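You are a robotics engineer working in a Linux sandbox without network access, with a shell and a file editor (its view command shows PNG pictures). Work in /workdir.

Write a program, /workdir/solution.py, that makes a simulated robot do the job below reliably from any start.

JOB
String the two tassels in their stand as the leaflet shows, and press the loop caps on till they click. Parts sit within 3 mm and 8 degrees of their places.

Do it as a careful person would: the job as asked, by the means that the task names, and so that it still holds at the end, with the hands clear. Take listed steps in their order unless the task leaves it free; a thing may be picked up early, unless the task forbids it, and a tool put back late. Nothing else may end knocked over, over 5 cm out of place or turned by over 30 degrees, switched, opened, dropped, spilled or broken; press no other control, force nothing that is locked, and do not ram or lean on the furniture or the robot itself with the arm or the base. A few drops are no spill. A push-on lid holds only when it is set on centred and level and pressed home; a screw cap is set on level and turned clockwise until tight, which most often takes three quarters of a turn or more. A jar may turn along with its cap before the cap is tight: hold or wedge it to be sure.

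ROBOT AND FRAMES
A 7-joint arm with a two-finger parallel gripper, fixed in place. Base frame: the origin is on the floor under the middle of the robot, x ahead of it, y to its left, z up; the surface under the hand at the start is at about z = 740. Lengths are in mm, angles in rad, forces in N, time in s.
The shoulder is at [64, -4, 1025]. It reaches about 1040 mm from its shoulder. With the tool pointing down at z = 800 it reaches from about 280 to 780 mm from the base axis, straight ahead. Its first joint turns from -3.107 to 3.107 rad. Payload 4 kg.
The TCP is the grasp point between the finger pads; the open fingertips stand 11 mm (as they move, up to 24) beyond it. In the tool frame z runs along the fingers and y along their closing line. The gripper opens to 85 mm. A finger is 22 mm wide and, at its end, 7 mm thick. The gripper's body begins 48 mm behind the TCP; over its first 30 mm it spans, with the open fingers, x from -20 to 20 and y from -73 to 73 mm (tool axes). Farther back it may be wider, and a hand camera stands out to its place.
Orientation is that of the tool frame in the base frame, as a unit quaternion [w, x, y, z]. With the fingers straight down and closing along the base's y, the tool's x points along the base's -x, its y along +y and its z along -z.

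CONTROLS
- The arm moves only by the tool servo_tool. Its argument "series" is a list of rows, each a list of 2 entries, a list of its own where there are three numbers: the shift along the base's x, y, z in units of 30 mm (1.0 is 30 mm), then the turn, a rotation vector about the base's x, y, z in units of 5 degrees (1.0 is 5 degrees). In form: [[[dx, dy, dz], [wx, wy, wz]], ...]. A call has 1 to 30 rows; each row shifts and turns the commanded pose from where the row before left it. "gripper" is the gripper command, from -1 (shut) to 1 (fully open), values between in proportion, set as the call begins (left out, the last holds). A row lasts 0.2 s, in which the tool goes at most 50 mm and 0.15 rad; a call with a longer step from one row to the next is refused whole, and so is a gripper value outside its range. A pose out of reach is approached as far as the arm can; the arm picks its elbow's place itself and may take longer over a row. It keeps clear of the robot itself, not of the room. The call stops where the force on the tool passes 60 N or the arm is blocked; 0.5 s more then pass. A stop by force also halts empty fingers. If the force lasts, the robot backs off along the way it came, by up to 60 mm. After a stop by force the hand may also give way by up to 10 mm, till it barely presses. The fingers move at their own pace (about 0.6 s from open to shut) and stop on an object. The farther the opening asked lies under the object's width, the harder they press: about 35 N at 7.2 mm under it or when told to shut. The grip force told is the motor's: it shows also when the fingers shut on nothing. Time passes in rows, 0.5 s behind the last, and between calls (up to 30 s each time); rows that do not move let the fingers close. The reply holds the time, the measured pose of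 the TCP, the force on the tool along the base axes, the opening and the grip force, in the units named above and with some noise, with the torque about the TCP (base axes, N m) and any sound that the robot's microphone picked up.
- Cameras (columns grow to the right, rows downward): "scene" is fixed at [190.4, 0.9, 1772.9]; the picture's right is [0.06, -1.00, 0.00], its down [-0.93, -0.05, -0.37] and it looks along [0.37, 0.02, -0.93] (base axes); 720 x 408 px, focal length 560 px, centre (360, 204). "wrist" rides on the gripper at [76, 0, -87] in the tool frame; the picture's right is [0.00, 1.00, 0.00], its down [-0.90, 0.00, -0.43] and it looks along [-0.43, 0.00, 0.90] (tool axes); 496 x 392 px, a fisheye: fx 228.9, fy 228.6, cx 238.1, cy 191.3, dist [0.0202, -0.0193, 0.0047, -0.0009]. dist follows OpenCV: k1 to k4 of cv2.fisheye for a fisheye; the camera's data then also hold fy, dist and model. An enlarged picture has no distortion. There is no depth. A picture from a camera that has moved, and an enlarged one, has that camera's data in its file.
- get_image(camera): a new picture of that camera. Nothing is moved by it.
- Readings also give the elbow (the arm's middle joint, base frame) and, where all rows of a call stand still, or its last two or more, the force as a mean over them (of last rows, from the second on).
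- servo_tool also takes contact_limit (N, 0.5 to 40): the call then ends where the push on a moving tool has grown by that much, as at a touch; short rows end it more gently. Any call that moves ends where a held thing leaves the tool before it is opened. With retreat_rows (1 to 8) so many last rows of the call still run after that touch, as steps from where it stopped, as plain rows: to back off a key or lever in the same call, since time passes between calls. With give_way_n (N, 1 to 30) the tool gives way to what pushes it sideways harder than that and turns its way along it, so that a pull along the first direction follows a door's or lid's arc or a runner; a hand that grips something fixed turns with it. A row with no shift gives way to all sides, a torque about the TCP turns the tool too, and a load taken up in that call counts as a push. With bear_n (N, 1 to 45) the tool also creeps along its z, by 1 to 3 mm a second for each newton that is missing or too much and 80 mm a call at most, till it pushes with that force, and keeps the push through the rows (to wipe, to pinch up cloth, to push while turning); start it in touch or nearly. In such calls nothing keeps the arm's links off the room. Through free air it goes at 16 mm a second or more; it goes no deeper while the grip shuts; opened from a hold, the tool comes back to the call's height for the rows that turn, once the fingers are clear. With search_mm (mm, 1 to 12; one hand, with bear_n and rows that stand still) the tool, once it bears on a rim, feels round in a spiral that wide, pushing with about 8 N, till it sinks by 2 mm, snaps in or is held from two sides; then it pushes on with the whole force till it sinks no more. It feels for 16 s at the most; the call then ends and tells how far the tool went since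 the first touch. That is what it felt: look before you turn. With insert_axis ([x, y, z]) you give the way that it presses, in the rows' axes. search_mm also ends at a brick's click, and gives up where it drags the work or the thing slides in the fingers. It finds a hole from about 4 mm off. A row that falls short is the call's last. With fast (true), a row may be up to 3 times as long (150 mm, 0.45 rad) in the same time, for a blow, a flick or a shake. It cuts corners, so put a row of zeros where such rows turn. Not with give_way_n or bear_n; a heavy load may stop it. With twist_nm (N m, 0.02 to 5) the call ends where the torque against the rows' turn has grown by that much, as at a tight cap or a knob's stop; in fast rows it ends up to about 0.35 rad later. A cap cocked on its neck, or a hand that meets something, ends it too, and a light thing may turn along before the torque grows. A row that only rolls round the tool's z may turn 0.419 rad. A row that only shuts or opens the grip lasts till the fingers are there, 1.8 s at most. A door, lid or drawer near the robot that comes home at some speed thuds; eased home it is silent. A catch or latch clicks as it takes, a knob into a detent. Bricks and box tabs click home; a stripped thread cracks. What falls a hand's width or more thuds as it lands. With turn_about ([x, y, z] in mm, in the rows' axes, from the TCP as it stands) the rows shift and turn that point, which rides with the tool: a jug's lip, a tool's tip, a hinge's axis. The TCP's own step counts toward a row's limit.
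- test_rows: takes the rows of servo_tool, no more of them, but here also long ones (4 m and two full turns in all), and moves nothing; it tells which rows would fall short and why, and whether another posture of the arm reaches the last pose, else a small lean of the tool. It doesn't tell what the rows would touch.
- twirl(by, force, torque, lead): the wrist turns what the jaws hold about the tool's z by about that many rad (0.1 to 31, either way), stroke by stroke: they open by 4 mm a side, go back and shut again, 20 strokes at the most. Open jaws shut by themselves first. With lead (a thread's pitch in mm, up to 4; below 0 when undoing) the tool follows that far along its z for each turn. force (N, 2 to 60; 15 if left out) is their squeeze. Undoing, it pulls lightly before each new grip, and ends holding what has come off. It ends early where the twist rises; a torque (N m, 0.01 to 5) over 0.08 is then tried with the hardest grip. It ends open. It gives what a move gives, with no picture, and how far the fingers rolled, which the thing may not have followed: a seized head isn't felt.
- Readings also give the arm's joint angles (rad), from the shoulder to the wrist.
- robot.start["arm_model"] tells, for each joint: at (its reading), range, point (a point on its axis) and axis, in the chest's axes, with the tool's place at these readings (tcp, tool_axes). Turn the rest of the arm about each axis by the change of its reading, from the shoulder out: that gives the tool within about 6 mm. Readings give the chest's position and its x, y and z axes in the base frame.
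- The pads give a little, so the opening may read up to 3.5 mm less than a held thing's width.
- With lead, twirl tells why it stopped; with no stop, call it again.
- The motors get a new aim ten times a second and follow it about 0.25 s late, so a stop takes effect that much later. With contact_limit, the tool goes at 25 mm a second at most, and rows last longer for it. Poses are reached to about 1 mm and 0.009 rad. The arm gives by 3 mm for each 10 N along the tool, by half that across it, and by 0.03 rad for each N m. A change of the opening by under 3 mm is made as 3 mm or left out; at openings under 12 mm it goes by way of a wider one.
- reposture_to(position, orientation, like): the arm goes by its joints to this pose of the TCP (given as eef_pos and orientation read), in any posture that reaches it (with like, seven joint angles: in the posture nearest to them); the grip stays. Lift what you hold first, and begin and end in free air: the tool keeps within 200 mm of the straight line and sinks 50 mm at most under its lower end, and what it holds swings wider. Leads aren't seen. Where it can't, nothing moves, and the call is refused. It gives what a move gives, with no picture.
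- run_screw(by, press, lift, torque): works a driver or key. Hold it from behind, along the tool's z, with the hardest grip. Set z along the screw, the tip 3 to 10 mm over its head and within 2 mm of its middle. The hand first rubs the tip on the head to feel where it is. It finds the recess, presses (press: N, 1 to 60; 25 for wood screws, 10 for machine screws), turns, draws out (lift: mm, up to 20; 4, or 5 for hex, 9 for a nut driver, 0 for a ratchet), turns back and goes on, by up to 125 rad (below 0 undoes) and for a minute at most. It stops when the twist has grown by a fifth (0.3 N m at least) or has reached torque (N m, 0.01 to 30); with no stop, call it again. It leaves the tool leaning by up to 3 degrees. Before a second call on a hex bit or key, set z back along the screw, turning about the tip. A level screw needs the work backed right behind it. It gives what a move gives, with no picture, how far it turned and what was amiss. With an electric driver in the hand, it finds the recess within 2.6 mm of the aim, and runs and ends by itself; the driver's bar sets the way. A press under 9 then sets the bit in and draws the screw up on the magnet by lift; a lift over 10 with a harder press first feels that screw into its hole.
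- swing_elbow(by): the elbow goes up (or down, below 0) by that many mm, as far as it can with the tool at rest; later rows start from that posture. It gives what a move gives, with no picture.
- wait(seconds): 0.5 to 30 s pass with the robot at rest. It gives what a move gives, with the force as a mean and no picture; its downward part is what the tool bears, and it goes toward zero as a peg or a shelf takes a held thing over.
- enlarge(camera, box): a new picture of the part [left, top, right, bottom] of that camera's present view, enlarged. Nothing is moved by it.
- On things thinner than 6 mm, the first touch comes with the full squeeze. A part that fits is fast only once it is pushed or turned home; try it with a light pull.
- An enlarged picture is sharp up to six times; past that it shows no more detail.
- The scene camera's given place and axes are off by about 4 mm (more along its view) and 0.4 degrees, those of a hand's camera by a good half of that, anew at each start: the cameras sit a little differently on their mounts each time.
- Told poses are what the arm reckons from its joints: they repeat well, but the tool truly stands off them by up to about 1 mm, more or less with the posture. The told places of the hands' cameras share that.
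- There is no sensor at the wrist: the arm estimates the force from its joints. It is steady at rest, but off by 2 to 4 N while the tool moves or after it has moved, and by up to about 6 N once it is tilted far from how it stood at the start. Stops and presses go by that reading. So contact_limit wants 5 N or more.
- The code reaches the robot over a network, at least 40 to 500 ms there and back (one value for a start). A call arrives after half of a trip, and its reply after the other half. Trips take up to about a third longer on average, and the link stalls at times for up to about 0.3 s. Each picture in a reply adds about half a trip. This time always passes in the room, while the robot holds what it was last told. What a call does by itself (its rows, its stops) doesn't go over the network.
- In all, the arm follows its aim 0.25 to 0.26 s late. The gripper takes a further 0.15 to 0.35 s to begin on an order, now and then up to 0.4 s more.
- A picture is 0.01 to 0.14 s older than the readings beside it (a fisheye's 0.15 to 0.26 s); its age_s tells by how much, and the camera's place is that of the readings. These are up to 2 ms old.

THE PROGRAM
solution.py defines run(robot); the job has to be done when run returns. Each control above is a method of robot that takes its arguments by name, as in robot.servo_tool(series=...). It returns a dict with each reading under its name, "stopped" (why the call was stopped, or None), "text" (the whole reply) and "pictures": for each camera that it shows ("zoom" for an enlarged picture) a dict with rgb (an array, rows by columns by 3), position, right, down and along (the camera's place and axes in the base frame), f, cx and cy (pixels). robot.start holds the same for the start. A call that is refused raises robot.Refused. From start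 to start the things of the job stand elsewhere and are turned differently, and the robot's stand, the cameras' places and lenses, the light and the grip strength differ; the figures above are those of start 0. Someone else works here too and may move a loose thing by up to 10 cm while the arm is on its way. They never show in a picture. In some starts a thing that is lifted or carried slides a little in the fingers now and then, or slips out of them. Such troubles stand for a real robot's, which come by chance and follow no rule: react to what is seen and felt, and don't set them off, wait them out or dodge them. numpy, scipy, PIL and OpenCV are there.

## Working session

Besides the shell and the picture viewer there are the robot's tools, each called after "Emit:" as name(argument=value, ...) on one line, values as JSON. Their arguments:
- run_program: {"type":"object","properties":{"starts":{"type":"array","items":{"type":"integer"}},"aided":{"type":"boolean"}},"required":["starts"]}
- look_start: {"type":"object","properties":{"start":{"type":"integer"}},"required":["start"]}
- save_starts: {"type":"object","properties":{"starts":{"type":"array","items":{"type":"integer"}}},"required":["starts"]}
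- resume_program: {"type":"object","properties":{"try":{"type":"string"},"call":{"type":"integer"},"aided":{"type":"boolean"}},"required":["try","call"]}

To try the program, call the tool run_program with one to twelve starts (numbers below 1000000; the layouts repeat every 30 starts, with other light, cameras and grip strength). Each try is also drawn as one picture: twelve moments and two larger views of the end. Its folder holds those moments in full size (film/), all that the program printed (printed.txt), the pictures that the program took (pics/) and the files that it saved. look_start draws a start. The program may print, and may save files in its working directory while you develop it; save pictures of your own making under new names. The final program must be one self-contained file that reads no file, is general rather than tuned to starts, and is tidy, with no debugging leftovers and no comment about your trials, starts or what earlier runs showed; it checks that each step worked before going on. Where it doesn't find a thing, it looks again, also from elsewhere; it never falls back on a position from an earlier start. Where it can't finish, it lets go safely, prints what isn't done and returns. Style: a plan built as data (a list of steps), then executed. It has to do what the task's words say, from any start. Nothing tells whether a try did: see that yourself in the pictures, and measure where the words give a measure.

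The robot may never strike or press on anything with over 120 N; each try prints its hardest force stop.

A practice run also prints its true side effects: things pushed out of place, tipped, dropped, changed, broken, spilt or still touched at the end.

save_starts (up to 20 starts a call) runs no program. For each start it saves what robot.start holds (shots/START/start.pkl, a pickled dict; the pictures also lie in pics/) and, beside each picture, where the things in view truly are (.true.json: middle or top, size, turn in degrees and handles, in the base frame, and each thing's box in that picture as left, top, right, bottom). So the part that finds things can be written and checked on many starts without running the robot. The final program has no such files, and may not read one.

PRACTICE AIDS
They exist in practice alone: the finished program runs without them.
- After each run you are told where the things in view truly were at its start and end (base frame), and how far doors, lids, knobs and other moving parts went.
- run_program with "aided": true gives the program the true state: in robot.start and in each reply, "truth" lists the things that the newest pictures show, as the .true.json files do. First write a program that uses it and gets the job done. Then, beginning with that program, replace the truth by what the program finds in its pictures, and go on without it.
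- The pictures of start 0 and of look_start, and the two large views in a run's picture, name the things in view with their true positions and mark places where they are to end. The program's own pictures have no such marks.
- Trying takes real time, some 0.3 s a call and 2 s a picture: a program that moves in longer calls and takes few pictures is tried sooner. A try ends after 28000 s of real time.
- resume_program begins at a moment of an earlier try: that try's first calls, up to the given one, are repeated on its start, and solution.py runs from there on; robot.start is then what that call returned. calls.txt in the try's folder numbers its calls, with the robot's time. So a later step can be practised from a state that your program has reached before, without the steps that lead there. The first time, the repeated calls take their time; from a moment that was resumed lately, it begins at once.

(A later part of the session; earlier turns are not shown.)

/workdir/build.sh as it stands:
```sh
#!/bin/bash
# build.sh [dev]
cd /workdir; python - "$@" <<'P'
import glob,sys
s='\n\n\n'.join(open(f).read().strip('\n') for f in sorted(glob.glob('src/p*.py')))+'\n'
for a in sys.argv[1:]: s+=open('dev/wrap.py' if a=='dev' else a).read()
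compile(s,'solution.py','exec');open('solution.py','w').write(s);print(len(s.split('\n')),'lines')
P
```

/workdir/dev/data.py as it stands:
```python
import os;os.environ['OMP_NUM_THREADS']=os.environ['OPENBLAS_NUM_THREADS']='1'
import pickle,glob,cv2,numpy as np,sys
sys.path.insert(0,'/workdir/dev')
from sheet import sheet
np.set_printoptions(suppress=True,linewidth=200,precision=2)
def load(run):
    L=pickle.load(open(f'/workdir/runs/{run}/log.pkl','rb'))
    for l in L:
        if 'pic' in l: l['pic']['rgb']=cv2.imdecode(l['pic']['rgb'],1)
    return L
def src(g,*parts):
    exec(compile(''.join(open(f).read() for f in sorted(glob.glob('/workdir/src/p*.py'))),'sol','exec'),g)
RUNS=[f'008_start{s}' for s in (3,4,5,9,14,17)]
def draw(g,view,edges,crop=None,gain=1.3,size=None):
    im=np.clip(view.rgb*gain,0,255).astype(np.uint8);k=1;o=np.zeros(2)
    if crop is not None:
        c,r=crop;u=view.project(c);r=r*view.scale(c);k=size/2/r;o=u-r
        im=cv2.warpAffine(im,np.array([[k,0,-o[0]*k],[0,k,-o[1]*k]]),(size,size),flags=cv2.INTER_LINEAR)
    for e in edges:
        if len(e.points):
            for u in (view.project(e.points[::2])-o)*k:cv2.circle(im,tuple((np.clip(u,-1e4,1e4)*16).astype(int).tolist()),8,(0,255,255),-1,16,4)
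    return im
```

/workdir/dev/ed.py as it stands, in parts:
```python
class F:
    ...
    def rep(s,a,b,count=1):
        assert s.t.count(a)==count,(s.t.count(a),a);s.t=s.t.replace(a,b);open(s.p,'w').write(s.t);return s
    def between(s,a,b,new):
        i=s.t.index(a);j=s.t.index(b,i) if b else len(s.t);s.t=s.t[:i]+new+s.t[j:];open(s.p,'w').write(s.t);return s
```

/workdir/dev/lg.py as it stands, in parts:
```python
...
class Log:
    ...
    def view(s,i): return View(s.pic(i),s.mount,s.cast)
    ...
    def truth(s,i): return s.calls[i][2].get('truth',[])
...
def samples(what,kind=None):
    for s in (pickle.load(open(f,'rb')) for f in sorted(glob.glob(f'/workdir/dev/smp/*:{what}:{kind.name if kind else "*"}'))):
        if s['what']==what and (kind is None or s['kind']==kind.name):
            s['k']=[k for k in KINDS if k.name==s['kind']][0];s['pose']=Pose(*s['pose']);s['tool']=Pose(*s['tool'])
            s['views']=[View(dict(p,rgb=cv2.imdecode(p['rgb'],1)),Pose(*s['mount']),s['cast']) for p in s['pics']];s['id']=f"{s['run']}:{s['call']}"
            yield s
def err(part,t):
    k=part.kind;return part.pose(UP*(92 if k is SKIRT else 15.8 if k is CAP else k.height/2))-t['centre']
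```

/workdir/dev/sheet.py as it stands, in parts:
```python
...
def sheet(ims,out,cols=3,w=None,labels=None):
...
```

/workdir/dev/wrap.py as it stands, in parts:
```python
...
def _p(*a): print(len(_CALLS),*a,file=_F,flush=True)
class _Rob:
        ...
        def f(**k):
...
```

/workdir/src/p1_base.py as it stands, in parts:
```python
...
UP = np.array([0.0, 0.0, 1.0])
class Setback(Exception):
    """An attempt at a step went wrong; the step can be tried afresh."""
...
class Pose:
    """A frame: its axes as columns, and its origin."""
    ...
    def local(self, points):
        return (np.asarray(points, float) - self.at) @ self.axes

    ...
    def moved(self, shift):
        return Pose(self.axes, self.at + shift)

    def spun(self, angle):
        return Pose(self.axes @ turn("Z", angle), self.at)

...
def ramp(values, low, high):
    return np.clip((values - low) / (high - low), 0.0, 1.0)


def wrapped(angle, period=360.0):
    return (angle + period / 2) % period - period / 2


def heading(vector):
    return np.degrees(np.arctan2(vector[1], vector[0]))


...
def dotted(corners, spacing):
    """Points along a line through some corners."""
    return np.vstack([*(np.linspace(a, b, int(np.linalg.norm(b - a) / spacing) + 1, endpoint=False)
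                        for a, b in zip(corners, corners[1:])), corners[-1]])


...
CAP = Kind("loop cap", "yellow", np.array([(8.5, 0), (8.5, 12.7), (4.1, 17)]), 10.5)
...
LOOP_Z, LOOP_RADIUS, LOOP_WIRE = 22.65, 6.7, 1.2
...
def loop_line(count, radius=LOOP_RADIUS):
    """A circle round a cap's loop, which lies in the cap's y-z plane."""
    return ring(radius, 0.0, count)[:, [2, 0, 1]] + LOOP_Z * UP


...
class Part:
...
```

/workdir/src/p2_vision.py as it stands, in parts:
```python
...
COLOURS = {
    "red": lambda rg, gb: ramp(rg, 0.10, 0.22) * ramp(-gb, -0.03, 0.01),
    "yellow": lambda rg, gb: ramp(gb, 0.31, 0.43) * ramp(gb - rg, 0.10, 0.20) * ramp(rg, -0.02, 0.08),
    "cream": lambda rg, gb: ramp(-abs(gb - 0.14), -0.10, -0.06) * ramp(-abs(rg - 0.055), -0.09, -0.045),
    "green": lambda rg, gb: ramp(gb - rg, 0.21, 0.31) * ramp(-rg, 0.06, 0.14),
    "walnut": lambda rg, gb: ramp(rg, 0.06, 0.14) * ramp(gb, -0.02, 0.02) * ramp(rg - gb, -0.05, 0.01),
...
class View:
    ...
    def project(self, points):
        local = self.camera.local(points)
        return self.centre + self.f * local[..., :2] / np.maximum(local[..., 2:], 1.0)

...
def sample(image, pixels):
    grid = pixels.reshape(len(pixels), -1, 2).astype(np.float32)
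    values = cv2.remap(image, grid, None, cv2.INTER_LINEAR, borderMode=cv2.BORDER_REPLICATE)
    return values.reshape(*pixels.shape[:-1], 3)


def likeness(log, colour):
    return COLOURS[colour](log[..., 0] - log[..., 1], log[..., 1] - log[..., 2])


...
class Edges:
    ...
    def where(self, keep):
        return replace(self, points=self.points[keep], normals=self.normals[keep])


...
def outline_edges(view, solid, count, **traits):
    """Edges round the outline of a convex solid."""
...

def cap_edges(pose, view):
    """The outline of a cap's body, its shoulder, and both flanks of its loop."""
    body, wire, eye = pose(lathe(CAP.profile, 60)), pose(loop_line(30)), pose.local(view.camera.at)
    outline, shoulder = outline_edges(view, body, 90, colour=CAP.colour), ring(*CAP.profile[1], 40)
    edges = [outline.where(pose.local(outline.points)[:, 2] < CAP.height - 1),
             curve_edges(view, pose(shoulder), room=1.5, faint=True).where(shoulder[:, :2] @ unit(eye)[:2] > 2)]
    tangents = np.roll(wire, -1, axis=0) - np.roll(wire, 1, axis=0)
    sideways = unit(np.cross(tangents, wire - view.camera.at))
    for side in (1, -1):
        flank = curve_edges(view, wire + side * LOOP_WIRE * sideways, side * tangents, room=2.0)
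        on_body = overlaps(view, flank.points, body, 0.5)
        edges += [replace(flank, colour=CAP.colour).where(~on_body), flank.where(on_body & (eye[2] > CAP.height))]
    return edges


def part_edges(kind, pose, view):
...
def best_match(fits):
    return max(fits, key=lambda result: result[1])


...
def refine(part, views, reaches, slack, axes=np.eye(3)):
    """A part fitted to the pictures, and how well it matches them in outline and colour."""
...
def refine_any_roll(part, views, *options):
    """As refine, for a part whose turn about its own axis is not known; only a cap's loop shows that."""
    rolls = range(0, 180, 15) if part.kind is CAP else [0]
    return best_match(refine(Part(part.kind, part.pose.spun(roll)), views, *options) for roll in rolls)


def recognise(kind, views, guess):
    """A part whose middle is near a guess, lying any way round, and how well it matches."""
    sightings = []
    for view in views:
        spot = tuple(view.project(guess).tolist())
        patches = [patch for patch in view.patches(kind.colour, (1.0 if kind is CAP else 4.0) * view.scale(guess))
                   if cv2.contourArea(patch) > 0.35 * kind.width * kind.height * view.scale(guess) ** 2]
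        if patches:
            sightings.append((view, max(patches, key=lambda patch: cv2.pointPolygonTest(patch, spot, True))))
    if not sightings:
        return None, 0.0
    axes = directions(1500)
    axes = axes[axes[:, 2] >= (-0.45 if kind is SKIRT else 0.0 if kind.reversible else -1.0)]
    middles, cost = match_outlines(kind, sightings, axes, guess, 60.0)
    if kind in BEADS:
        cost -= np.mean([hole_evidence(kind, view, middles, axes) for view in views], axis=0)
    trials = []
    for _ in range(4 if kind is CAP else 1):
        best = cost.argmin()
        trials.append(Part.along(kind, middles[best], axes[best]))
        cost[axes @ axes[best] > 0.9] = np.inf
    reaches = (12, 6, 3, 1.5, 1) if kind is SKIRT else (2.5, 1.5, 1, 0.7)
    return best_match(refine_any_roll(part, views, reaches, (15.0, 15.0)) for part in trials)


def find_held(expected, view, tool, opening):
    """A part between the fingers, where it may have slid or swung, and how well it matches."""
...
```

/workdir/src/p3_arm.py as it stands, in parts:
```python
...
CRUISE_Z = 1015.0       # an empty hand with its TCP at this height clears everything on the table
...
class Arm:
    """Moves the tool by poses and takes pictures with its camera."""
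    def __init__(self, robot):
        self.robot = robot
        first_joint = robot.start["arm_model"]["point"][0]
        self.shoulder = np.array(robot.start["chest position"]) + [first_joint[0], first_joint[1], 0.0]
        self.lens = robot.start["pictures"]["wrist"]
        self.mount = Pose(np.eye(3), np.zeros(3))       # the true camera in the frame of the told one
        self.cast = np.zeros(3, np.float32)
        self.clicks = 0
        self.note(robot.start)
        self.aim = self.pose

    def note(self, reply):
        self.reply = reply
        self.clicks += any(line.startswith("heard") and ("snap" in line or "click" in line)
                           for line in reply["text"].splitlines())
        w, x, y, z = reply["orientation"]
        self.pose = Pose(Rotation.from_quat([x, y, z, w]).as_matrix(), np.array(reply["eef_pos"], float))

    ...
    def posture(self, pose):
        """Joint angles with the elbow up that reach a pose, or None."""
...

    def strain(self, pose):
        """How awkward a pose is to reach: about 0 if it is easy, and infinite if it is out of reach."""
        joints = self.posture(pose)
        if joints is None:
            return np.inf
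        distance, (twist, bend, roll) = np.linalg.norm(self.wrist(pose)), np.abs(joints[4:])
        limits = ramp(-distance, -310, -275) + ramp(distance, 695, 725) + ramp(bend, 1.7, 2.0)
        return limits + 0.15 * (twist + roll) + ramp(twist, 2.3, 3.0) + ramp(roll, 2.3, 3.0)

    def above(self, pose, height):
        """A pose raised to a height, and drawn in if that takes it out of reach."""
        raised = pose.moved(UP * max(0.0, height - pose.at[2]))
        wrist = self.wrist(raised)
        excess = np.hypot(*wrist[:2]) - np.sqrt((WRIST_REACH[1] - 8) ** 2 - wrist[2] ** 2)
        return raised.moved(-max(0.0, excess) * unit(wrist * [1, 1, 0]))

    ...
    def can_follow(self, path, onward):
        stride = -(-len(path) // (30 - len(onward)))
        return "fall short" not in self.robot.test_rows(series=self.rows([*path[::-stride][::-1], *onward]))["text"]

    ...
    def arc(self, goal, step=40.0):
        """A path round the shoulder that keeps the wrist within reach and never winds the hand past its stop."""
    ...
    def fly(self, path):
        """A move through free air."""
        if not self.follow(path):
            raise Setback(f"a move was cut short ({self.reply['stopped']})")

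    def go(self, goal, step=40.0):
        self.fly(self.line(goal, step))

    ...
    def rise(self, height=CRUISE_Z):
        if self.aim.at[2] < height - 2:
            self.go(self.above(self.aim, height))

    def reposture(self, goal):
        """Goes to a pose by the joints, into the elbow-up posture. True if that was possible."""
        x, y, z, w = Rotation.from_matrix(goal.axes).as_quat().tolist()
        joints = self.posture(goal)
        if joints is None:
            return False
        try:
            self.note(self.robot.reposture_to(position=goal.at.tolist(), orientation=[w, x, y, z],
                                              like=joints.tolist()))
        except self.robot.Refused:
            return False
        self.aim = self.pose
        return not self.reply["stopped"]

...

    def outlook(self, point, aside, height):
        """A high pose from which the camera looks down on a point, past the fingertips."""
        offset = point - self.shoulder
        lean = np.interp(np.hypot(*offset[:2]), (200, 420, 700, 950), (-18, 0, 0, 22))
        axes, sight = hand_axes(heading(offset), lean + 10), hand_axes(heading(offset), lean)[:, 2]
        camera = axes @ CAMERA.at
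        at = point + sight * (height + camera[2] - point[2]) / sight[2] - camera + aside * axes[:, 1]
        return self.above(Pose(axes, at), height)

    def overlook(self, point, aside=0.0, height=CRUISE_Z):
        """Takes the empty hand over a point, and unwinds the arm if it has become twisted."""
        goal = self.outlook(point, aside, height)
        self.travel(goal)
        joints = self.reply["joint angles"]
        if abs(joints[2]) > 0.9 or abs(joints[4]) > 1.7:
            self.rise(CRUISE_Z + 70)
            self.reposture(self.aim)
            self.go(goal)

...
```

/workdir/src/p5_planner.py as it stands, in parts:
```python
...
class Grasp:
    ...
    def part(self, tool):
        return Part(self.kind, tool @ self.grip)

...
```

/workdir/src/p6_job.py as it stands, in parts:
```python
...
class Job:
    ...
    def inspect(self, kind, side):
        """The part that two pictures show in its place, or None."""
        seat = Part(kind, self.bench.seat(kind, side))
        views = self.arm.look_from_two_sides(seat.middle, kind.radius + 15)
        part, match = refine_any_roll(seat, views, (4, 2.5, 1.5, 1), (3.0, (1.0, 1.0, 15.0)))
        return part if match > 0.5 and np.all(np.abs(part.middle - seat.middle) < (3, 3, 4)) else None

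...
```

```bash
cd /workdir/dev && cat > t15.py <<'E'
from lg import *
import os
ims=[];lab=[]
for run,cs in(('014_start5',(919,928,953)),('014_start32',(852,)),('014_start4',(846,)),('014_start31',(1009,))):
    L=Log(run)
    for c in cs:
        F=[f for f in L.fits if f['call']==c and 'inspect' in f['st']];b=max(F,key=lambda f:f['match'])
        p=Part(CAP,Pose(*b['out']))
        print(run,c,[round(float(f['match']),2) for f in F])
        for i in b['views']:
            v=L.view(i);ims.append(draw(0,v,[],(p.middle,26),size=300));lab.append(f'{run} {i}')
sheet(ims,'../a.png',4,1200,lab)
E
timeout 500 python t15.py
```

```text
014_start5 919 [0.72, 0.67, 0.67, 0.65, 0.66, 0.69, 0.71, 0.72, 0.72, 0.7, 0.7, 0.72]
014_start5 928 [0.73, 0.73, 0.69, 0.66, 0.65, 0.67, 0.67, 0.73, 0.71, 0.68, 0.69, 0.72]
014_start5 953 [0.72, 0.73, 0.65, 0.64, 0.67, 0.68, 0.68, 0.73, 0.73, 0.7, 0.69, 0.72]
014_start32 852 [0.72, 0.71, 0.64, 0.63, 0.63, 0.64, 0.61, 0.65, 0.63, 0.65, 0.66, 0.73]
014_start4 846 [0.59, 0.58, 0.57, 0.56, 0.64, 0.63, 0.74, 0.74, 0.74, 0.63, 0.64, 0.61]
014_start31 1009 [0.74, 0.74, 0.68, 0.68, 0.67, 0.7, 0.67, 0.63, 0.62, 0.65, 0.65, 0.74]
```

View /workdir/a.png

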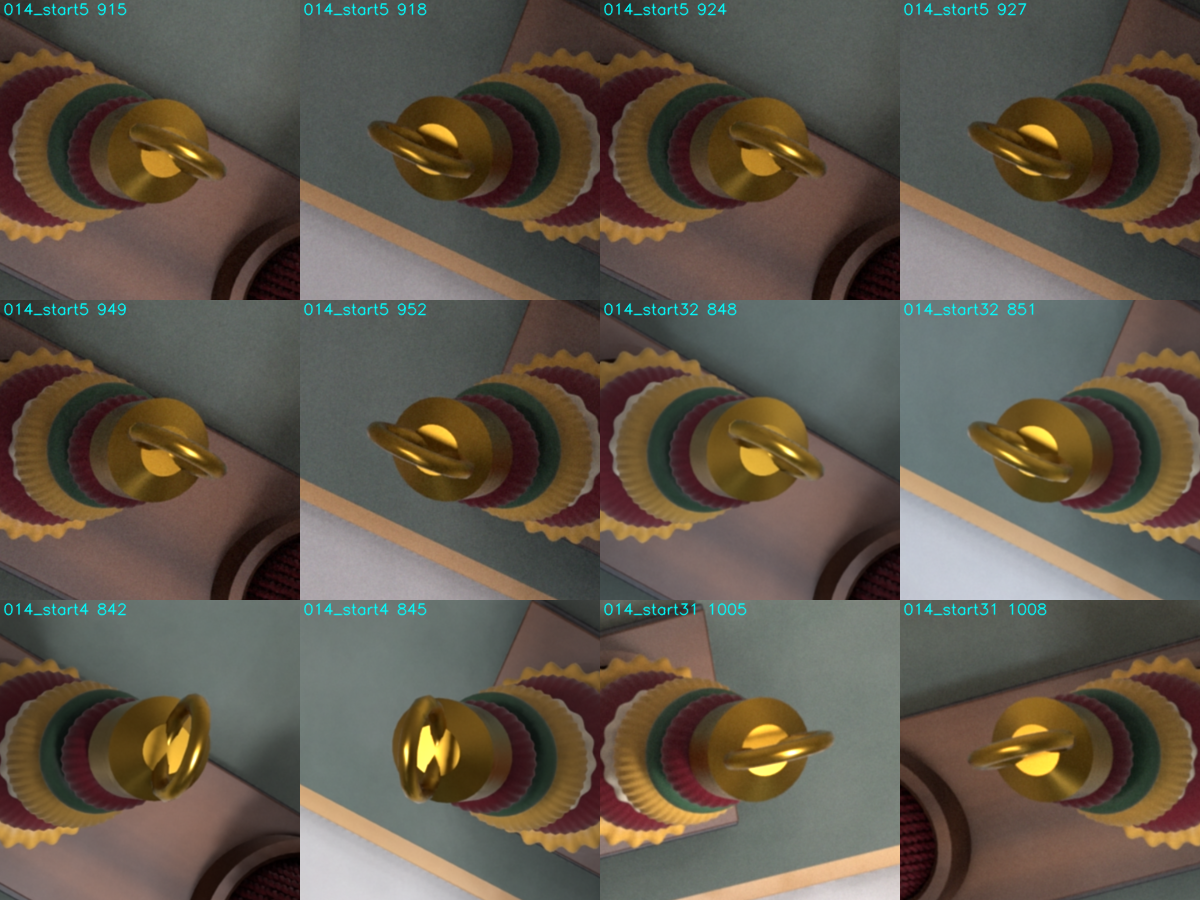

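```bash
cd /workdir/dev && cat > t15.py <<'E'
from lg import *
import os
res=[]
for d in sorted(glob.glob('../runs/014_start*')):
    L=Log(os.path.basename(d));out=[]
    for c in sorted({f['call'] for f in L.fits if 'inspect' in f['st'] and 'cap' in f['step']}):
        F=[f for f in L.fits if f['call']==c and 'inspect' in f['st']];b=max(F,key=lambda f:f['match'])
        if b['match']<.5: continue
        p=Part(CAP,Pose(*b['out']));T=[t for t in L.truth(c-1) if t['name']=='loop cap']
        t=min(T,key=lambda t:np.linalg.norm(t['centre']-p.middle));V=[L.view(i) for i in b['views']]
        rows=[]
        for f in F:
            P=Pose(*f['out']);e=abs(wrapped(heading(P.axes[:,1])-t['yaw'],180))
            y=np.mean([likeness(sample(v.log,v.project(P(loop_line(40,LOOP_RADIUS+.3)))),'yellow').mean() for v in V])
            rows.append((e,f['match'],y))
        R=np.array(rows);g=R[:,0]<6;bad=R[:,0]>15
        out.append('/'.join('%.2f'%((R[g,1]*R[g,2]**k).max()-(R[bad,1]*R[bad,2]**k).max()) for k in(0,1,2))+' y%.2f'%R[g,2].max())
    print(L.run,' | '.join(out))
E
timeout 500 python t15.py; cat t6.py; cat mk.py; ls smp | wc -l; du -sh smp ../runs
```

```text
014_start0 0.07/0.23/0.35 y1.00 | 0.07/0.24/0.35 y1.00 | 0.12/0.19/0.23 y1.00 | 0.12/0.17/0.21 y0.99 | 0.12/0.15/0.16 y0.99 | 0.08/0.13/0.16 y1.00
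014_start13 0.12/0.24/0.33 y0.99 | 0.10/0.23/0.32 y0.97 | 0.03/0.10/0.13 y1.00 | 0.13/0.18/0.23 y1.00 | 0.10/0.16/0.20 y1.00 | 0.13/0.18/0.23 y0.99
014_start19 0.13/0.28/0.39 y1.00 | 0.10/0.25/0.36 y1.00 | 0.07/0.17/0.24 y1.00 | 0.16/0.24/0.31 y0.99 | 0.17/0.26/0.32 y0.99 | 0.18/0.24/0.28 y0.98
014_start2 0.08/0.24/0.37 y1.00 | 0.09/0.19/0.27 y1.00 | 0.01/0.07/0.10 y1.00 | 0.04/0.12/0.19 y1.00 | 0.06/0.09/0.12 y1.00 | 0.00/0.05/0.10 y1.00
014_start3 0.05/0.10/0.14 y1.00 | 0.09/0.10/0.10 y1.00 | 0.09/0.12/0.12 y1.00 | 0.13/0.25/0.32 y1.00 | 0.16/0.24/0.30 y1.00 | 0.12/0.21/0.27 y1.00
014_start30 0.13/0.24/0.34 y1.00 | 0.12/0.24/0.33 y1.00 | 0.18/0.24/0.29 y0.99 | 0.16/0.25/0.28 y0.98 | 0.16/0.24/0.27 y0.97 | 0.14/0.17/0.19 y1.00
014_start31 0.10/0.27/0.39 y1.00 | 0.09/0.23/0.34 y1.00 | 0.12/0.17/0.22 y0.98 | 0.08/0.11/0.14 y0.99 | 0.05/0.14/0.22 y0.99 | 0.05/0.12/0.19 y1.00
014_start32 0.10/0.23/0.33 y1.00 | 0.13/0.27/0.37 y1.00 | 0.08/0.17/0.24 y1.00
014_start33 0.09/0.13/0.14 y1.00 | 0.09/0.15/0.16 y1.00 | 0.08/0.13/0.15 y1.00 | 0.15/0.19/0.19 y1.00 | 0.17/0.19/0.18 y0.99 | 0.16/0.21/0.22 y1.00
014_start4 0.10/0.18/0.23 y1.00 | 0.11/0.25/0.36 y1.00 | 0.08/0.18/0.26 y0.99 | 0.17/0.24/0.29 y1.00 | 0.16/0.25/0.31 y1.00 | 0.09/0.16/0.21 y1.00
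014_start5 0.07/0.18/0.27 y1.00 | 0.07/0.16/0.25 y1.00 | -0.00/0.03/0.05 y1.00 | 0.01/0.06/0.09 y1.00 | -0.00/0.04/0.09 y1.00 | 0.04/0.07/0.09 y1.00 | 0.02/0.06/0.10 y1.00 | 0.11/0.19/0.25 y1.00 | 0.11/0.13/0.15 y1.00 | 0.05/0.13/0.21 y1.00
014_start9 0.09/0.25/0.35 y1.00 | 0.08/0.23/0.34 y1.00 | 0.10/0.18/0.20 y0.98 | 0.10/0.21/0.29 y0.99 | 0.11/0.22/0.31 y0.99 | 0.10/0.15/0.19 y0.98
from lg import *
import time
R=[]
for s in samples('inspect',CAP):
    t=s['truth'];there=t is not None and np.linalg.norm(err(Part(CAP,s['pose']),t))<8
    p,m=refine_any_roll(Part(CAP,Pose(np.eye(3),s['pose'].at)),s['views'],(4,2.5,1.5,1),(3.0,(1.,1.,15.)))
    R.append((there,m,wrapped(heading(p.pose.axes[:,1])-t['yaw'],180) if there else 0,*(err(p,t) if there else np.zeros(3))))
R=np.array(R);T=R[R[:,0]>0]
print('inspect',len(T),'match',np.percentile(T[:,1],[0,5,50]),'absent',np.sort(R[R[:,0]==0,1])[-3:],'twist',np.percentile(abs(T[:,2]),[50,90,100]),T[:,3:].mean(0),T[:,3:].std(0))
R=[]
for s in samples('measure',CAP):
    t=s['truth'];t0=time.time();p,m=recognise(CAP,s['views'],np.array(t['centre']))
    R.append((m,p.tilt-t['tilt'],*err(p,t),time.time()-t0))
    if abs(R[-1][1])>6 or m<.7 or t['tilt']>100: print(s['id'],t['tilt'],np.array(R[-1]))
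R=np.array(R);print(len(R),R.mean(0),R.std(0))
# collects samples (held / measure / inspect) from aided logs into samples.pkl
from lg import *
import os
done={f.split('/')[-1].split(':')[0] for f in glob.glob('/workdir/dev/smp/*')}
for d in sorted(glob.glob('/workdir/runs/*/trace.txt')):
    run=d.split('/')[-2]
    if run in done or run<'010' or not os.path.exists(d.replace('trace.txt','log.pkl')): continue
    L=Log(run);seen=set()
    for f in L.fits:
        what=[w for w in('look_at_held','measure','inspect','take_loop','pick') if w in f['st']]
        if not what or (what[0],f['call']) in seen: continue
        seen.add((what[0],f['call']));k=kind_of(f);p=Pose(*f['pose'])
        T=[t for t in L.truth(f['views'][-1]) if t['name']==k.name]
        if not L.truth(f['views'][-1]): continue
        c=p(UP*(92 if k is SKIRT else k.height/2))
        t=min(T,key=lambda t:np.linalg.norm(t['centre']-c)) if T else None
        tool=L.tool(f['views'][-1]-1)
        pickle.dump(dict(run=run,what=what[0],call=f['call'],kind=k.name,pose=f['pose'],match=f['match'],truth=t,tool=(tool.axes,tool.at),opening=L.calls[f['views'][-1]-1][2]['opening'],
          pics=[list(L.calls[i][2]['pictures'].values())[0] for i in f['views']],mount=L.S['mount'],cast=L.cast),open(f"/workdir/dev/smp/{run}:{f['call']}:{what[0]}:{k.name}",'wb'))

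1382
615M	smp
4.0G	../runs
```

```bash
cd /workdir/dev && cat > e1.py <<'E'
from ed import *
f=F(2)
f.between('def refine_any_roll','def recognise','''def refine_any_roll(part, views, *options):
    """As refine, for a part whose turn about its own axis is not known; only a cap's loop shows that."""
    def merit(result):
        cap, match = result
        wire = [sample(view.log, view.project(cap.pose(loop_line(40)))) for view in views]
        return match * likeness(np.array(wire), CAP.colour).mean() ** 4

    if part.kind is not CAP:
        return refine(part, views, *options)
    return max((refine(Part(CAP, part.pose.spun(roll)), views, *options) for roll in range(0, 180, 15)), key=merit)


''')
E
cat ed.py; python e1.py; cd ..; ./build.sh dev; cd dev; cat > t16.py <<'E'
from lg import *
L=Log('014_start2');ims=[];lab=[]
for c in(929,937,938,939,955,967):
    F=[f for f in L.fits if f['call']==c and ('look_at_held' in f['st'] or 'measure' in f['st'] or 'pick' in f['st'])]
    if not F: continue
    b=max(F,key=lambda f:f['match']) if c>950 else F[-1]
    print(c,[round(float(f['match']),2) for f in F][:12])
    for i in b['views'][:1]:
        v=L.view(i)
        for P in(None,Pose(*F[0]['out']),Pose(*b['out'])):
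            ims.append(draw(0,v,part_edges(CAP,P,v) if P else [],(Pose(*b['out'])(UP*14),22),size=300));lab.append(f'{i}')
sheet(ims,'../a.png',3,1000,lab)
E
timeout 300 python t16.py; timeout 500 python t6.py
```

```text
class F:
    def __init__(s,n):
        import glob;s.p=glob.glob(f'/workdir/src/p{n}*.py')[0] if isinstance(n,int) else '/workdir/'+n;s.t=open(s.p).read()
    def rep(s,a,b,count=1):
        assert s.t.count(a)==count,(s.t.count(a),a);s.t=s.t.replace(a,b);open(s.p,'w').write(s.t);return s
    def between(s,a,b,new):
        i=s.t.index(a);j=s.t.index(b,i) if b else len(s.t);s.t=s.t[:i]+new+s.t[j:];open(s.p,'w').write(s.t);return s
1710 lines
929 [0.87]
939 [0.75]
955 [0.62, 0.52, 0.49, 0.41, 0.33, 0.45, 0.52, 0.45, 0.46, 0.45, 0.43, 0.61]
967 [0.72, 0.39, 0.37, 0.38, 0.35, 0.68, 0.64, 0.46, 0.4, 0.5, 0.71, 0.68]
inspect 84 match [0.7  0.73 0.78] absent [0.07 0.07 0.07] twist [0.71 1.54 2.82] [-0.18 -0.1   0.06] [0.52 0.45 0.47]
012_start13:1055 143 [0.73 0.47 0.03 0.47 2.59 1.23]
012_start13:1132 143 [0.79 0.04 0.3  0.66 1.1  1.21]
012_start13:1207 143 [0.8  0.02 0.47 0.8  1.54 1.25]
012_start13:1282 143 [0.79 0.22 0.49 0.68 1.45 1.23]
012_start13:1357 143 [0.8  0.17 0.15 0.68 1.21 1.23]
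012_start13:1434 143 [ 0.79 -0.18  0.53  0.84  0.07  1.24]
012_start13:917 143 [ 0.79 -0.11  0.18  0.56  0.25  1.24]
012_start13:980 143 [0.8  0.1  0.27 0.53 1.   1.22]
012_start7:921 108 [ 0.96  0.54 -0.38 -0.98 -0.18  1.27]
42 [ 0.91  0.25 -0.02  0.2   0.72  1.25] [0.07 1.32 0.77 0.89 0.94 0.03]
```

View /workdir/a.png

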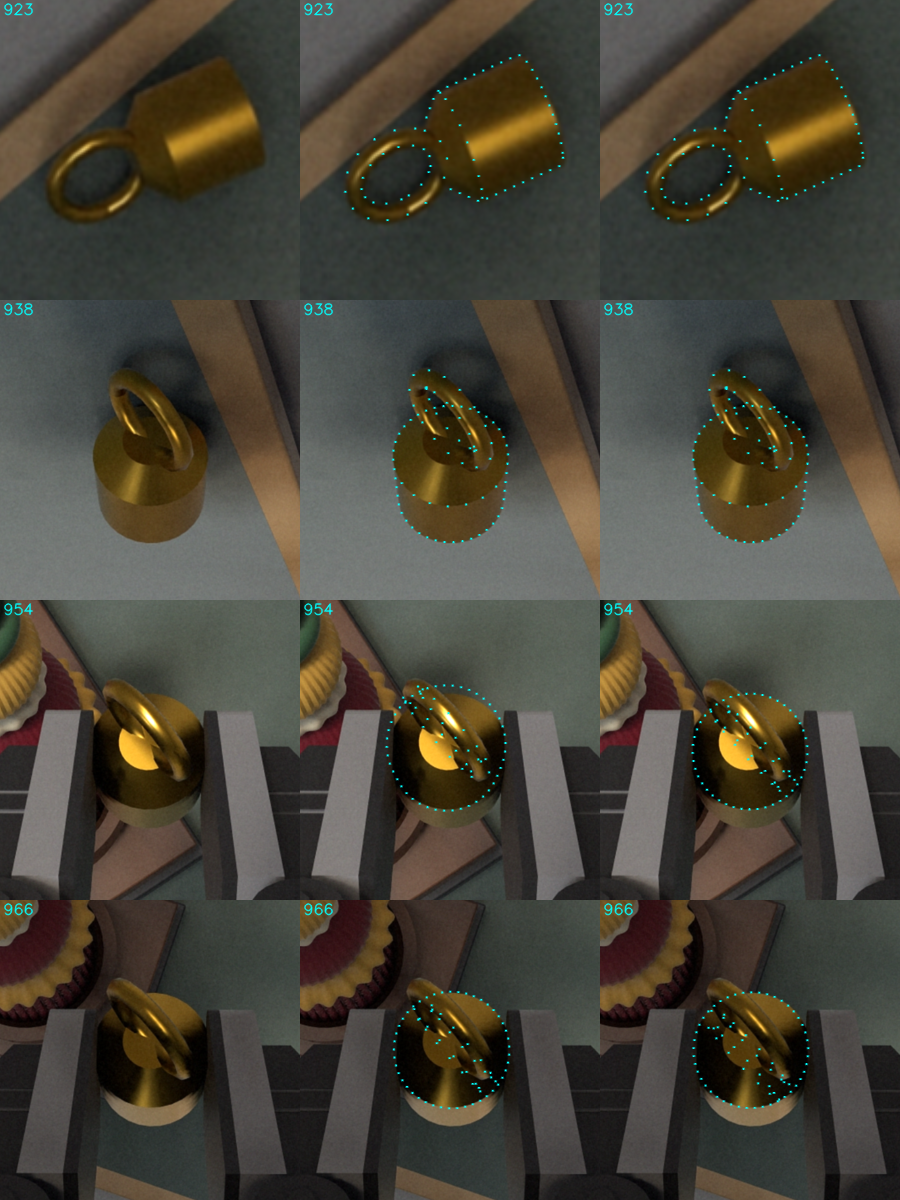

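```bash
cd /workdir/dev && timeout 550 python mk.py; cat t7.py; df -h /workdir | tail -1; ls smp | grep -c 'look_at_held:loop'
```

```text
from lg import *
import time,collections
rng=np.random.default_rng(int(sys.argv[2]) if len(sys.argv)>2 else 0);R=collections.defaultdict(list);amp=float(sys.argv[1])
for n,s in enumerate(samples('look_at_held')):
    if s['id'] in('012_start6:803','012_start6:815','012_start6:827','012_start6:840','012_start10:137') or s['truth'] is None:continue
    if amp and n%3: continue
    k,t,tool=s['k'],s['truth'],s['tool'];e=Part(k,s['pose'].moved(-tool.axes[:,1]*tool.local(s['pose'](k.waist*UP))[1]))
    d=rng.uniform(0.2,1)*amp*(18 if k is SKIRT else 9)*unit(UP+0.5*rng.normal()*tool.axes[:,0]);sw=amp*rng.normal()*10
    e=e.turned(tool.axes@turn('Y',sw)@tool.axes.T@e.pose.axes);e=Part(k,e.pose.moved(d))
    t0=time.time();p,m=find_held(e,s['views'][0],tool,s['opening']);E=err(p,t)
    R[k.name].append((m,abs(p.tilt-min(t['tilt'],180-t['tilt'])),np.hypot(*E[:2]),abs(E[2]),time.time()-t0))
    if R[k.name][-1][2]>2.2+amp or R[k.name][-1][1]>7+6*amp or abs(E[2])>7: print(s['id'],k.name,np.array(R[k.name][-1]),round(np.linalg.norm(d)),round(sw))
for k,r in R.items(): r=np.array(r);print(k,len(r),'minmatch',r[:,0].min().round(2),'med',np.median(r,0),'max',r.max(0)[1:])
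/dev/vda        252G  6.4G   75G   8% /
62
```

```bash
cd /workdir/dev && cat > t17.py <<'E'
import lg
from lg import *
S=[s for s in samples('look_at_held',CAP) if s['truth']]
ce=cap_edges
COLOURS['gold']=lambda rg,gb: ramp(gb,0.12,0.3)*ramp(rg,-0.06,0.02)
def variant(name):
    def f(pose,view):
        E=ce(pose,view)
        if 'N' in name: E[0]=replace(E[0],colour=None)
        if 'G' in name: E[0]=replace(E[0],colour='gold')
        if 'F' in name:
            foot=pose.local(E[0].points)[:,2]<6;E=[E[0].where(~foot),replace(E[0].where(foot),colour=None),*E[1:]]
        if 'R' in name: E[0]=replace(E[0],room=2.0)
        return E
    return f
for name in('-','N','G','F','NR','R'):
    find_held.__globals__['cap_edges']=variant(name);R=[]
    for s in S:
        t,tool=s['truth'],s['tool'];p,m=find_held(Part(CAP,s['pose']),s['views'][0],tool,s['opening']);E=err(p,t)
        R.append((m,abs(p.tilt-t['tilt']),np.hypot(*E[:2]),abs(E[2])))
    R=np.array(R);print(name,'match',np.percentile(R[:,0],[0,10,50]),'tilt',np.percentile(R[:,1],[50,90,100]),'xy',np.percentile(R[:,2],[50,90,100]),'z',np.percentile(R[:,3],[50,90,100]),[(S[i]['id'],R[i,1].round()) for i in np.where(R[:,1]>4)[0]])
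E
timeout 550 python t17.py
```

```text
- match [0.66 0.77 0.83] tilt [ 0.94  1.6  85.29] xy [0.57 1.26 6.03] z [0.45 1.42 6.83] [('012_start6:840', np.float64(85.0)), ('014_start2:955', np.float64(13.0)), ('014_start2:967', np.float64(13.0))]
N match [0.75 0.85 0.89] tilt [ 0.56  1.11 89.41] xy [0.5  1.22 4.57] z [0.31 1.2  6.36] [('012_start6:840', np.float64(89.0)), ('014_start2:967', np.float64(13.0))]
G match [0.64 0.8  0.85] tilt [ 0.66  1.31 88.72] xy [0.51 1.27 4.44] z [0.34 1.25 5.95] [('012_start6:840', np.float64(89.0)), ('014_start2:967', np.float64(12.0))]
F match [0.63 0.79 0.85] tilt [ 0.94  1.5  83.09] xy [0.58 1.25 7.45] z [0.48 1.3  7.81] [('012_start6:840', np.float64(83.0))]
NR match [0.66 0.85 0.9 ] tilt [ 0.56  1.12 94.86] xy [0.49 1.18 3.91] z [0.33 1.32 7.07] [('012_start17:782', np.float64(17.0)), ('012_start6:840', np.float64(95.0)), ('014_start2:967', np.float64(13.0))]
R match [0.57 0.76 0.83] tilt [ 0.91  1.61 94.74] xy [0.57 1.25 4.32] z [0.46 1.38 7.47] [('012_start6:840', np.float64(95.0)), ('014_start2:967', np.float64(12.0))]
```

```bash
cd /workdir/dev && sed -i "s/samples('look_at_held'))/samples('look_at_held',CAP if len(sys.argv)>3 else None))/; s/if amp and n%3: continue/if amp and n%3 and len(sys.argv)<4: continue/" t7.py && (timeout 280 python t6.py | grep -v 012_start13 & timeout 280 python t7.py 0.6 0 c | tail -8; wait) && python - <<'E'
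from ed import *
F(2).rep("outline_edges(view, body, 90, colour=CAP.colour)","outline_edges(view, body, 90)")
E
cd ..; ./build.sh dev; cd dev; (timeout 280 python t6.py | grep -v 012_start13 & timeout 280 python t7.py 0.6 0 c | tail -8; wait)
```

```text
014_start13:900 loop cap [0.79 2.35 3.01 2.67 1.11] 5 4
014_start19:909 loop cap [0.79 0.68 2.85 2.26 1.19] 5 9
014_start2:955 loop cap [ 0.77 12.18  0.55  1.58  1.17] 2 -5
014_start2:967 loop cap [ 0.74 11.02  1.3   1.07  1.18] 2 2
loop cap 58 minmatch 0.68 med [0.83 0.69 0.97 0.89 1.17] max [12.18  3.01  2.67  1.24]
inspect 163 match [0.7  0.73 0.79] absent [0.07 0.07 0.07] twist [0.66 1.42 2.82] [-0.14 -0.08 -0.07] [0.52 0.51 0.51]
012_start7:921 108 [ 0.96  0.54 -0.38 -0.98 -0.18  1.22]
014_start2:992 0 [  0.76 174.01  -0.57  -1.1   -8.02   0.91]
72 [ 0.92  2.39 -0.12  0.17  0.38  1.2 ] [ 0.07 20.43  0.85  0.93  1.4   0.05]
1710 lines
014_start2:967 loop cap [ 0.81 11.21  1.26  0.83  0.97] 2 2
loop cap 58 minmatch 0.78 med [0.9  0.51 1.12 0.78 1.02] max [11.21  2.6   2.95  1.13]
inspect 163 match [0.77 0.8  0.85] absent [0.07 0.07 0.07] twist [0.71 1.38 7.27] [-0.14 -0.08 -0.17] [0.52 0.51 0.51]
012_start7:921 108 [ 0.97  0.85 -0.42 -0.94  0.1   1.19]
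014_start2:992 0 [  0.84 170.21  -0.95  -0.82  -7.84   0.91]
014_start31:927 90 [ 0.92 -7.08 -0.12  1.46 -2.75  1.24]
72 [ 0.94  2.37 -0.12  0.18  0.4   1.2 ] [ 0.04 19.98  0.85  0.93  1.36  0.06]
```

```bash
cd /workdir/dev && cat > t18.py <<'E'
from lg import *
G=find_held.__globals__;ra=refine_any_roll
def spy(*a):
    r=ra(*a);print('   ',round(a[0].tilt),'->',round(r[0].tilt),round(r[1],2),end=';');return r
G['refine_any_roll']=spy
for s in samples('measure',CAP):
    t=s['truth']
    if t['tilt']<80 or t['tilt']>100 or s['id']=='014_start31:927':
        print(s['id'],t['tilt'],end='');recognise(CAP,s['views'],np.array(t['centre']));print()
for s in samples('inspect',CAP):
    t=s['truth'];there=t is not None and np.linalg.norm(err(Part(CAP,s['pose']),t))<8
    if not there: continue
    p,m=ra(Part(CAP,Pose(np.eye(3),s['pose'].at)),s['views'],(4,2.5,1.5,1),(3.0,(1.,1.,15.)))
    e=wrapped(heading(p.pose.axes[:,1])-t['yaw'],180)
    if abs(e)>2:
        q,m2=refine(p,s['views'],(1.5,1,1),(3.0,(1.,1.,15.)))
        print(s['id'],t['yaw'],round(e,1),round(m,2),round(wrapped(heading(q.pose.axes[:,1])-t['yaw'],180),1),round(m2,2))
E
timeout 550 python t18.py
```

```text
012_start13:1055 143    146 -> 144 0.84;    35 -> 31 0.54;    33 -> 27 0.64;    144 -> 149 0.5;
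012_start13:1132 143    146 -> 143 0.96;    35 -> 32 0.54;    33 -> 29 0.65;    144 -> 151 0.54;
012_start13:1207 143    146 -> 143 0.95;    35 -> 32 0.55;    33 -> 30 0.64;    144 -> 154 0.56;
012_start13:1282 143    146 -> 143 0.94;    35 -> 31 0.51;    33 -> 27 0.66;    147 -> 150 0.53;
012_start13:1357 143    146 -> 143 0.91;    35 -> 32 0.53;    33 -> 30 0.62;    147 -> 155 0.55;
012_start13:1434 143    146 -> 143 0.95;    35 -> 29 0.51;    33 -> 27 0.63;    144 -> 152 0.55;
012_start13:917 143    146 -> 143 0.91;    35 -> 31 0.54;    33 -> 27 0.63;    144 -> 154 0.53;
012_start13:980 143    146 -> 143 0.94;    35 -> 31 0.51;    33 -> 27 0.64;    147 -> 154 0.5;
012_start7:921 108    114 -> 109 0.97;    66 -> 100 0.89;    52 -> 47 0.4;    121 -> 133 0.47;
014_start2:992 0    0 -> 1 0.82;    180 -> 178 0.74;    154 -> 170 0.84;    154 -> 164 0.75;
014_start31:927 90    120 -> 110 0.74;    68 -> 83 0.92;    94 -> 91 0.91;    40 -> 42 0.63;
012_start17:808 26.0 7.3 0.82 2.1 0.82
```

```bash
cd /workdir/dev && cat > e2.py <<'E'
from ed import *
f=F(2)
f.rep('''    return best_match(refine_any_roll(part, views, reaches, (15.0, 15.0)) for part in trials)
''','''    results = [refine_any_roll(part, views, reaches, (15.0, 15.0)) for part in trials]
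    on_its_loop = ramp(np.array([part.tilt for part, _ in results]), 140, 165)      # no cap stays standing so
    return results[np.argmax([match for _, match in results] - 0.2 * on_its_loop)]
''')
f=F(3)
f.rep('''STILL =''','''RAISED = {1: 0.15, 3: 1.35}     # shoulder and elbow angles at which the hand is high however the wrist turns
STILL =''')
f.rep('''        first_joint = robot.start["arm_model"]["point"][0]
        self.shoulder = np.array(robot.start["chest position"]) + [first_joint[0], first_joint[1], 0.0]
''','''        self.model = {name: np.array(values) for name, values in robot.start["arm_model"].items()}
        self.chest = Pose(np.transpose(robot.start["chest axes"]), np.array(robot.start["chest position"]))
        self.shoulder = self.chest(self.model["point"][0] * [1, 1, 0])
''')
f.rep('''    def strain(self, pose):''','''    def pose_of(self, joints):
        """The tool's pose at some joint angles."""
        model, pose = self.model, self.chest
        for point, axis, change in zip(model["point"], model["axis"], joints - model["at"]):
            spin = Rotation.from_rotvec(change * axis).as_matrix()
            pose = pose @ Pose(spin, point - spin @ point)
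        return pose @ Pose(model["tool_axes"].T, model["tcp"])

    def strain(self, pose):''')
f.between('    def reposture(self','    def outlook','''    def swing(self, joints):
        """Goes to a posture by the joints. True if that was possible."""
        pose = self.pose_of(joints)
        x, y, z, w = Rotation.from_matrix(pose.axes).as_quat().tolist()
        try:
            self.note(self.robot.reposture_to(position=pose.at.tolist(), orientation=[w, x, y, z],
                                              like=joints.tolist()))
        except self.robot.Refused:
            return False
        self.aim = self.pose
        return not self.reply["stopped"]

    def reposture(self, goal):
        """Goes by the joints to a pose over a high one, into the elbow-up posture: at once, or else in stages."""
        ends = (self.posture(self.above(goal, goal.at[2] + extra)) for extra in (70, 35, 0))
        end = next((joints for joints in ends if joints is not None), None)
        if end is None:
            raise Setback("a pose is out of the arm's reach")
        self.rise(goal.at[2] + 70)
        if self.swing(end):
            return
        start = self.reply["joint angles"]
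        raised = [[RAISED.get(index, angle) for index, angle in enumerate(joints)] for joints in (start, end)]
        if not all(self.swing(joints) for joints in dotted(np.array([start, *raised, end]), 1.0)[1:]):
            raise Setback("the arm finds no way to a pose")

    def travel(self, goal, onward=()):
        """Crosses over the table to a high pose, in a posture from which the onward poses can be reached."""
        self.rise(goal.at[2])
        path = self.arc(goal)
        if self.can_follow(path, onward):
            self.fly(path)
            self.aim = self.aim.moved((self.pose.at - self.aim.at) / 2)     # summed rows drift
            return
        self.reposture(goal)
        if not self.can_follow([goal], onward):
            raise Setback("a pose is out of the arm's reach")
        self.go(goal)

''')
f.rep('''            self.rise(CRUISE_Z + 70)
            self.reposture(self.aim)
''','''            self.reposture(goal)
''')
F(6).rep('(4, 2.5, 1.5, 1), (3.0, (1.0','(4, 2.5, 2, 1.5, 1, 1), (3.0, (1.0')
E
python e2.py; cd ..; ./build.sh dev; cd dev; cat > t19.py <<'E'
from lg import *
class R: pass
for run in('014_start5','014_start32','014_start2'):
    L=Log(run);r=R();r.start=L.start;arm=Arm(r);E=[]
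    print(L.start['chest axes'],L.start['orientation'])
    for i,c in enumerate(L.calls):
        if isinstance(c[2],dict) and 'joint angles' in c[2]:
            p=arm.pose_of(np.array(c[2]['joint angles']));t=L.tool(i)
            E.append((np.linalg.norm(p.at-t.at),np.degrees(Rotation.from_matrix(p.axes@t.axes.T).magnitude())))
    print(np.max(E,0))
import glob
for f in sorted(glob.glob('../shots/*/start.pkl')):
    s=pickle.load(open(f,'rb'));r=R();r.start=s;a=Arm(r);p=a.pose_of(np.array(s['joint angles']));print(s['orientation'],s['arm_model']['tool_axes'],np.degrees(Rotation.from_matrix(p.axes@a.pose.axes.T).magnitude()).round(2),np.degrees(Rotation.from_matrix(p.axes.T@a.pose.axes.T).magnitude()).round(2))
E
timeout 300 python t19.py | head -16
```

```text
1733 lines
[[1.0, 0.0, 0.0], [0.0, 1.0, 0.0], [0.0, 0.0, 1.0]] [0.0, 0.0, 1.0, 0.0]
[1.76 0.28]
[[1.0, 0.0004, 0.0], [-0.0004, 1.0, 0.0], [0.0, 0.0, 1.0]] [0.001, 0.0, 1.0, 0.0]
[1.79 0.26]
[[1.0, 0.0, 0.0], [0.0, 1.0, 0.0], [0.0, 0.0, 1.0]] [0.0, 0.0, 1.0, 0.0]
[1.92 0.28]
[0.0, 0.0, 1.0, 0.0] [[-1.0, 0.0005, -0.0001], [0.0005, 1.0, 0.0], [0.0001, 0.0, -1.0]] 0.01 0.01
[0.0, 0.0, 1.0, 0.0] [[-1.0, 0.0002, -0.0002], [0.0002, 1.0, -0.0004], [0.0002, -0.0004, -1.0]] 0.01 0.01
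[0.0, -0.001, 1.0, 0.0] [[-1.0, -0.0009, -0.0001], [-0.0009, 1.0, 0.0], [0.0001, 0.0, -1.0]] 0.04 0.04
[0.001, 0.0, 1.0, 0.0] [[-1.0, 0.0003, -0.0012], [0.0003, 1.0, 0.0], [0.0012, 0.0, -1.0]] 0.09 0.28
[0.0, -0.001, 1.0, 0.0] [[-1.0, -0.0008, -0.0001], [-0.0008, 1.0, -0.0006], [0.0001, -0.0006, -1.0]] 0.09 0.09
[0.0, 0.0, 1.0, 0.001] [[-1.0, 0.0007, -0.0006], [0.0007, 1.0, 0.001], [0.0006, 0.001, -1.0]] 0.09 0.09
[0.001, 0.0, 1.0, 0.0] [[-1.0, 0.0003, -0.001], [0.0004, 1.0, -0.0004], [0.001, -0.0004, -1.0]] 0.07 0.23
[0.0, 0.0, 1.0, 0.0] [[-1.0, -0.0001, 0.0001], [-0.0001, 1.0, -0.0001], [-0.0001, -0.0001, -1.0]] 0.1 0.1
[0.0, -0.001, 1.0, 0.0] [[-1.0, -0.0011, -0.0001], [-0.0011, 1.0, 0.0002], [0.0001, 0.0002, -1.0]] 0.06 0.06
[0.001, -0.001, 1.0, 0.001] [[-1.0, -0.0017, -0.0019], [-0.0017, 1.0, 0.0017], [0.0019, 0.0017, -1.0]] 0.09 0.24
```

```bash
cd /workdir/dev && cat > t20.py <<'E'
from lg import *
class R: pass
rng=np.random.default_rng(0);Q=[];T=[]
for run in('014_start5','014_start32','014_start2','014_start30','014_start19'):
    L=Log(run);r=R();r.start=L.start;arm=Arm(r)
    for i,c in enumerate(L.calls):
        if isinstance(c[2],dict) and 'joint angles' in c[2] and c[2]['eef_pos'][2]>1000: Q.append(c[2]['joint angles']);T.append(L.tool(i))
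out=[]
for _ in range(1500):
    a,b=rng.integers(len(Q),size=2);end=arm.posture(arm.above(T[b],1085))
    if end is None: continue
    raised=[[RAISED.get(i,x) for i,x in enumerate(j)] for j in(Q[a],end)]
    P=np.array([arm.pose_of(j).at for j in dotted(np.array([Q[a],*raised,end]),.25)])
    out.append((P[:,2].min()-min(P[0,2],P[-1,2]),P[:,2].max(),np.hypot(P[:,0],P[:,1]).max(),len(dotted(np.array([Q[a],*raised,end]),1.))))
print(np.percentile(out,[0,1,10,50,90,100],axis=0))
E
timeout 300 python t20.py; cat > force.py <<'E'

_sw=Arm.swing
def _s2(s,j):
    if np.linalg.norm(j-s.reply['joint angles'])>1.3: _p('  forced refusal');return False
    return _sw(s,j)
Arm.swing=_s2
E
cd ..; ./build.sh dev dev/force.py
```

```text
[[   0.   1157.85  530.59    4.  ]
 [   0.   1171.27  552.31    4.  ]
 [   0.   1180.04  595.1     4.  ]
 [   0.   1218.58  687.7     5.  ]
 [   0.   1493.6   750.94    7.  ]
 [   0.   1772.48  922.09   10.  ]]
1739 lines
```

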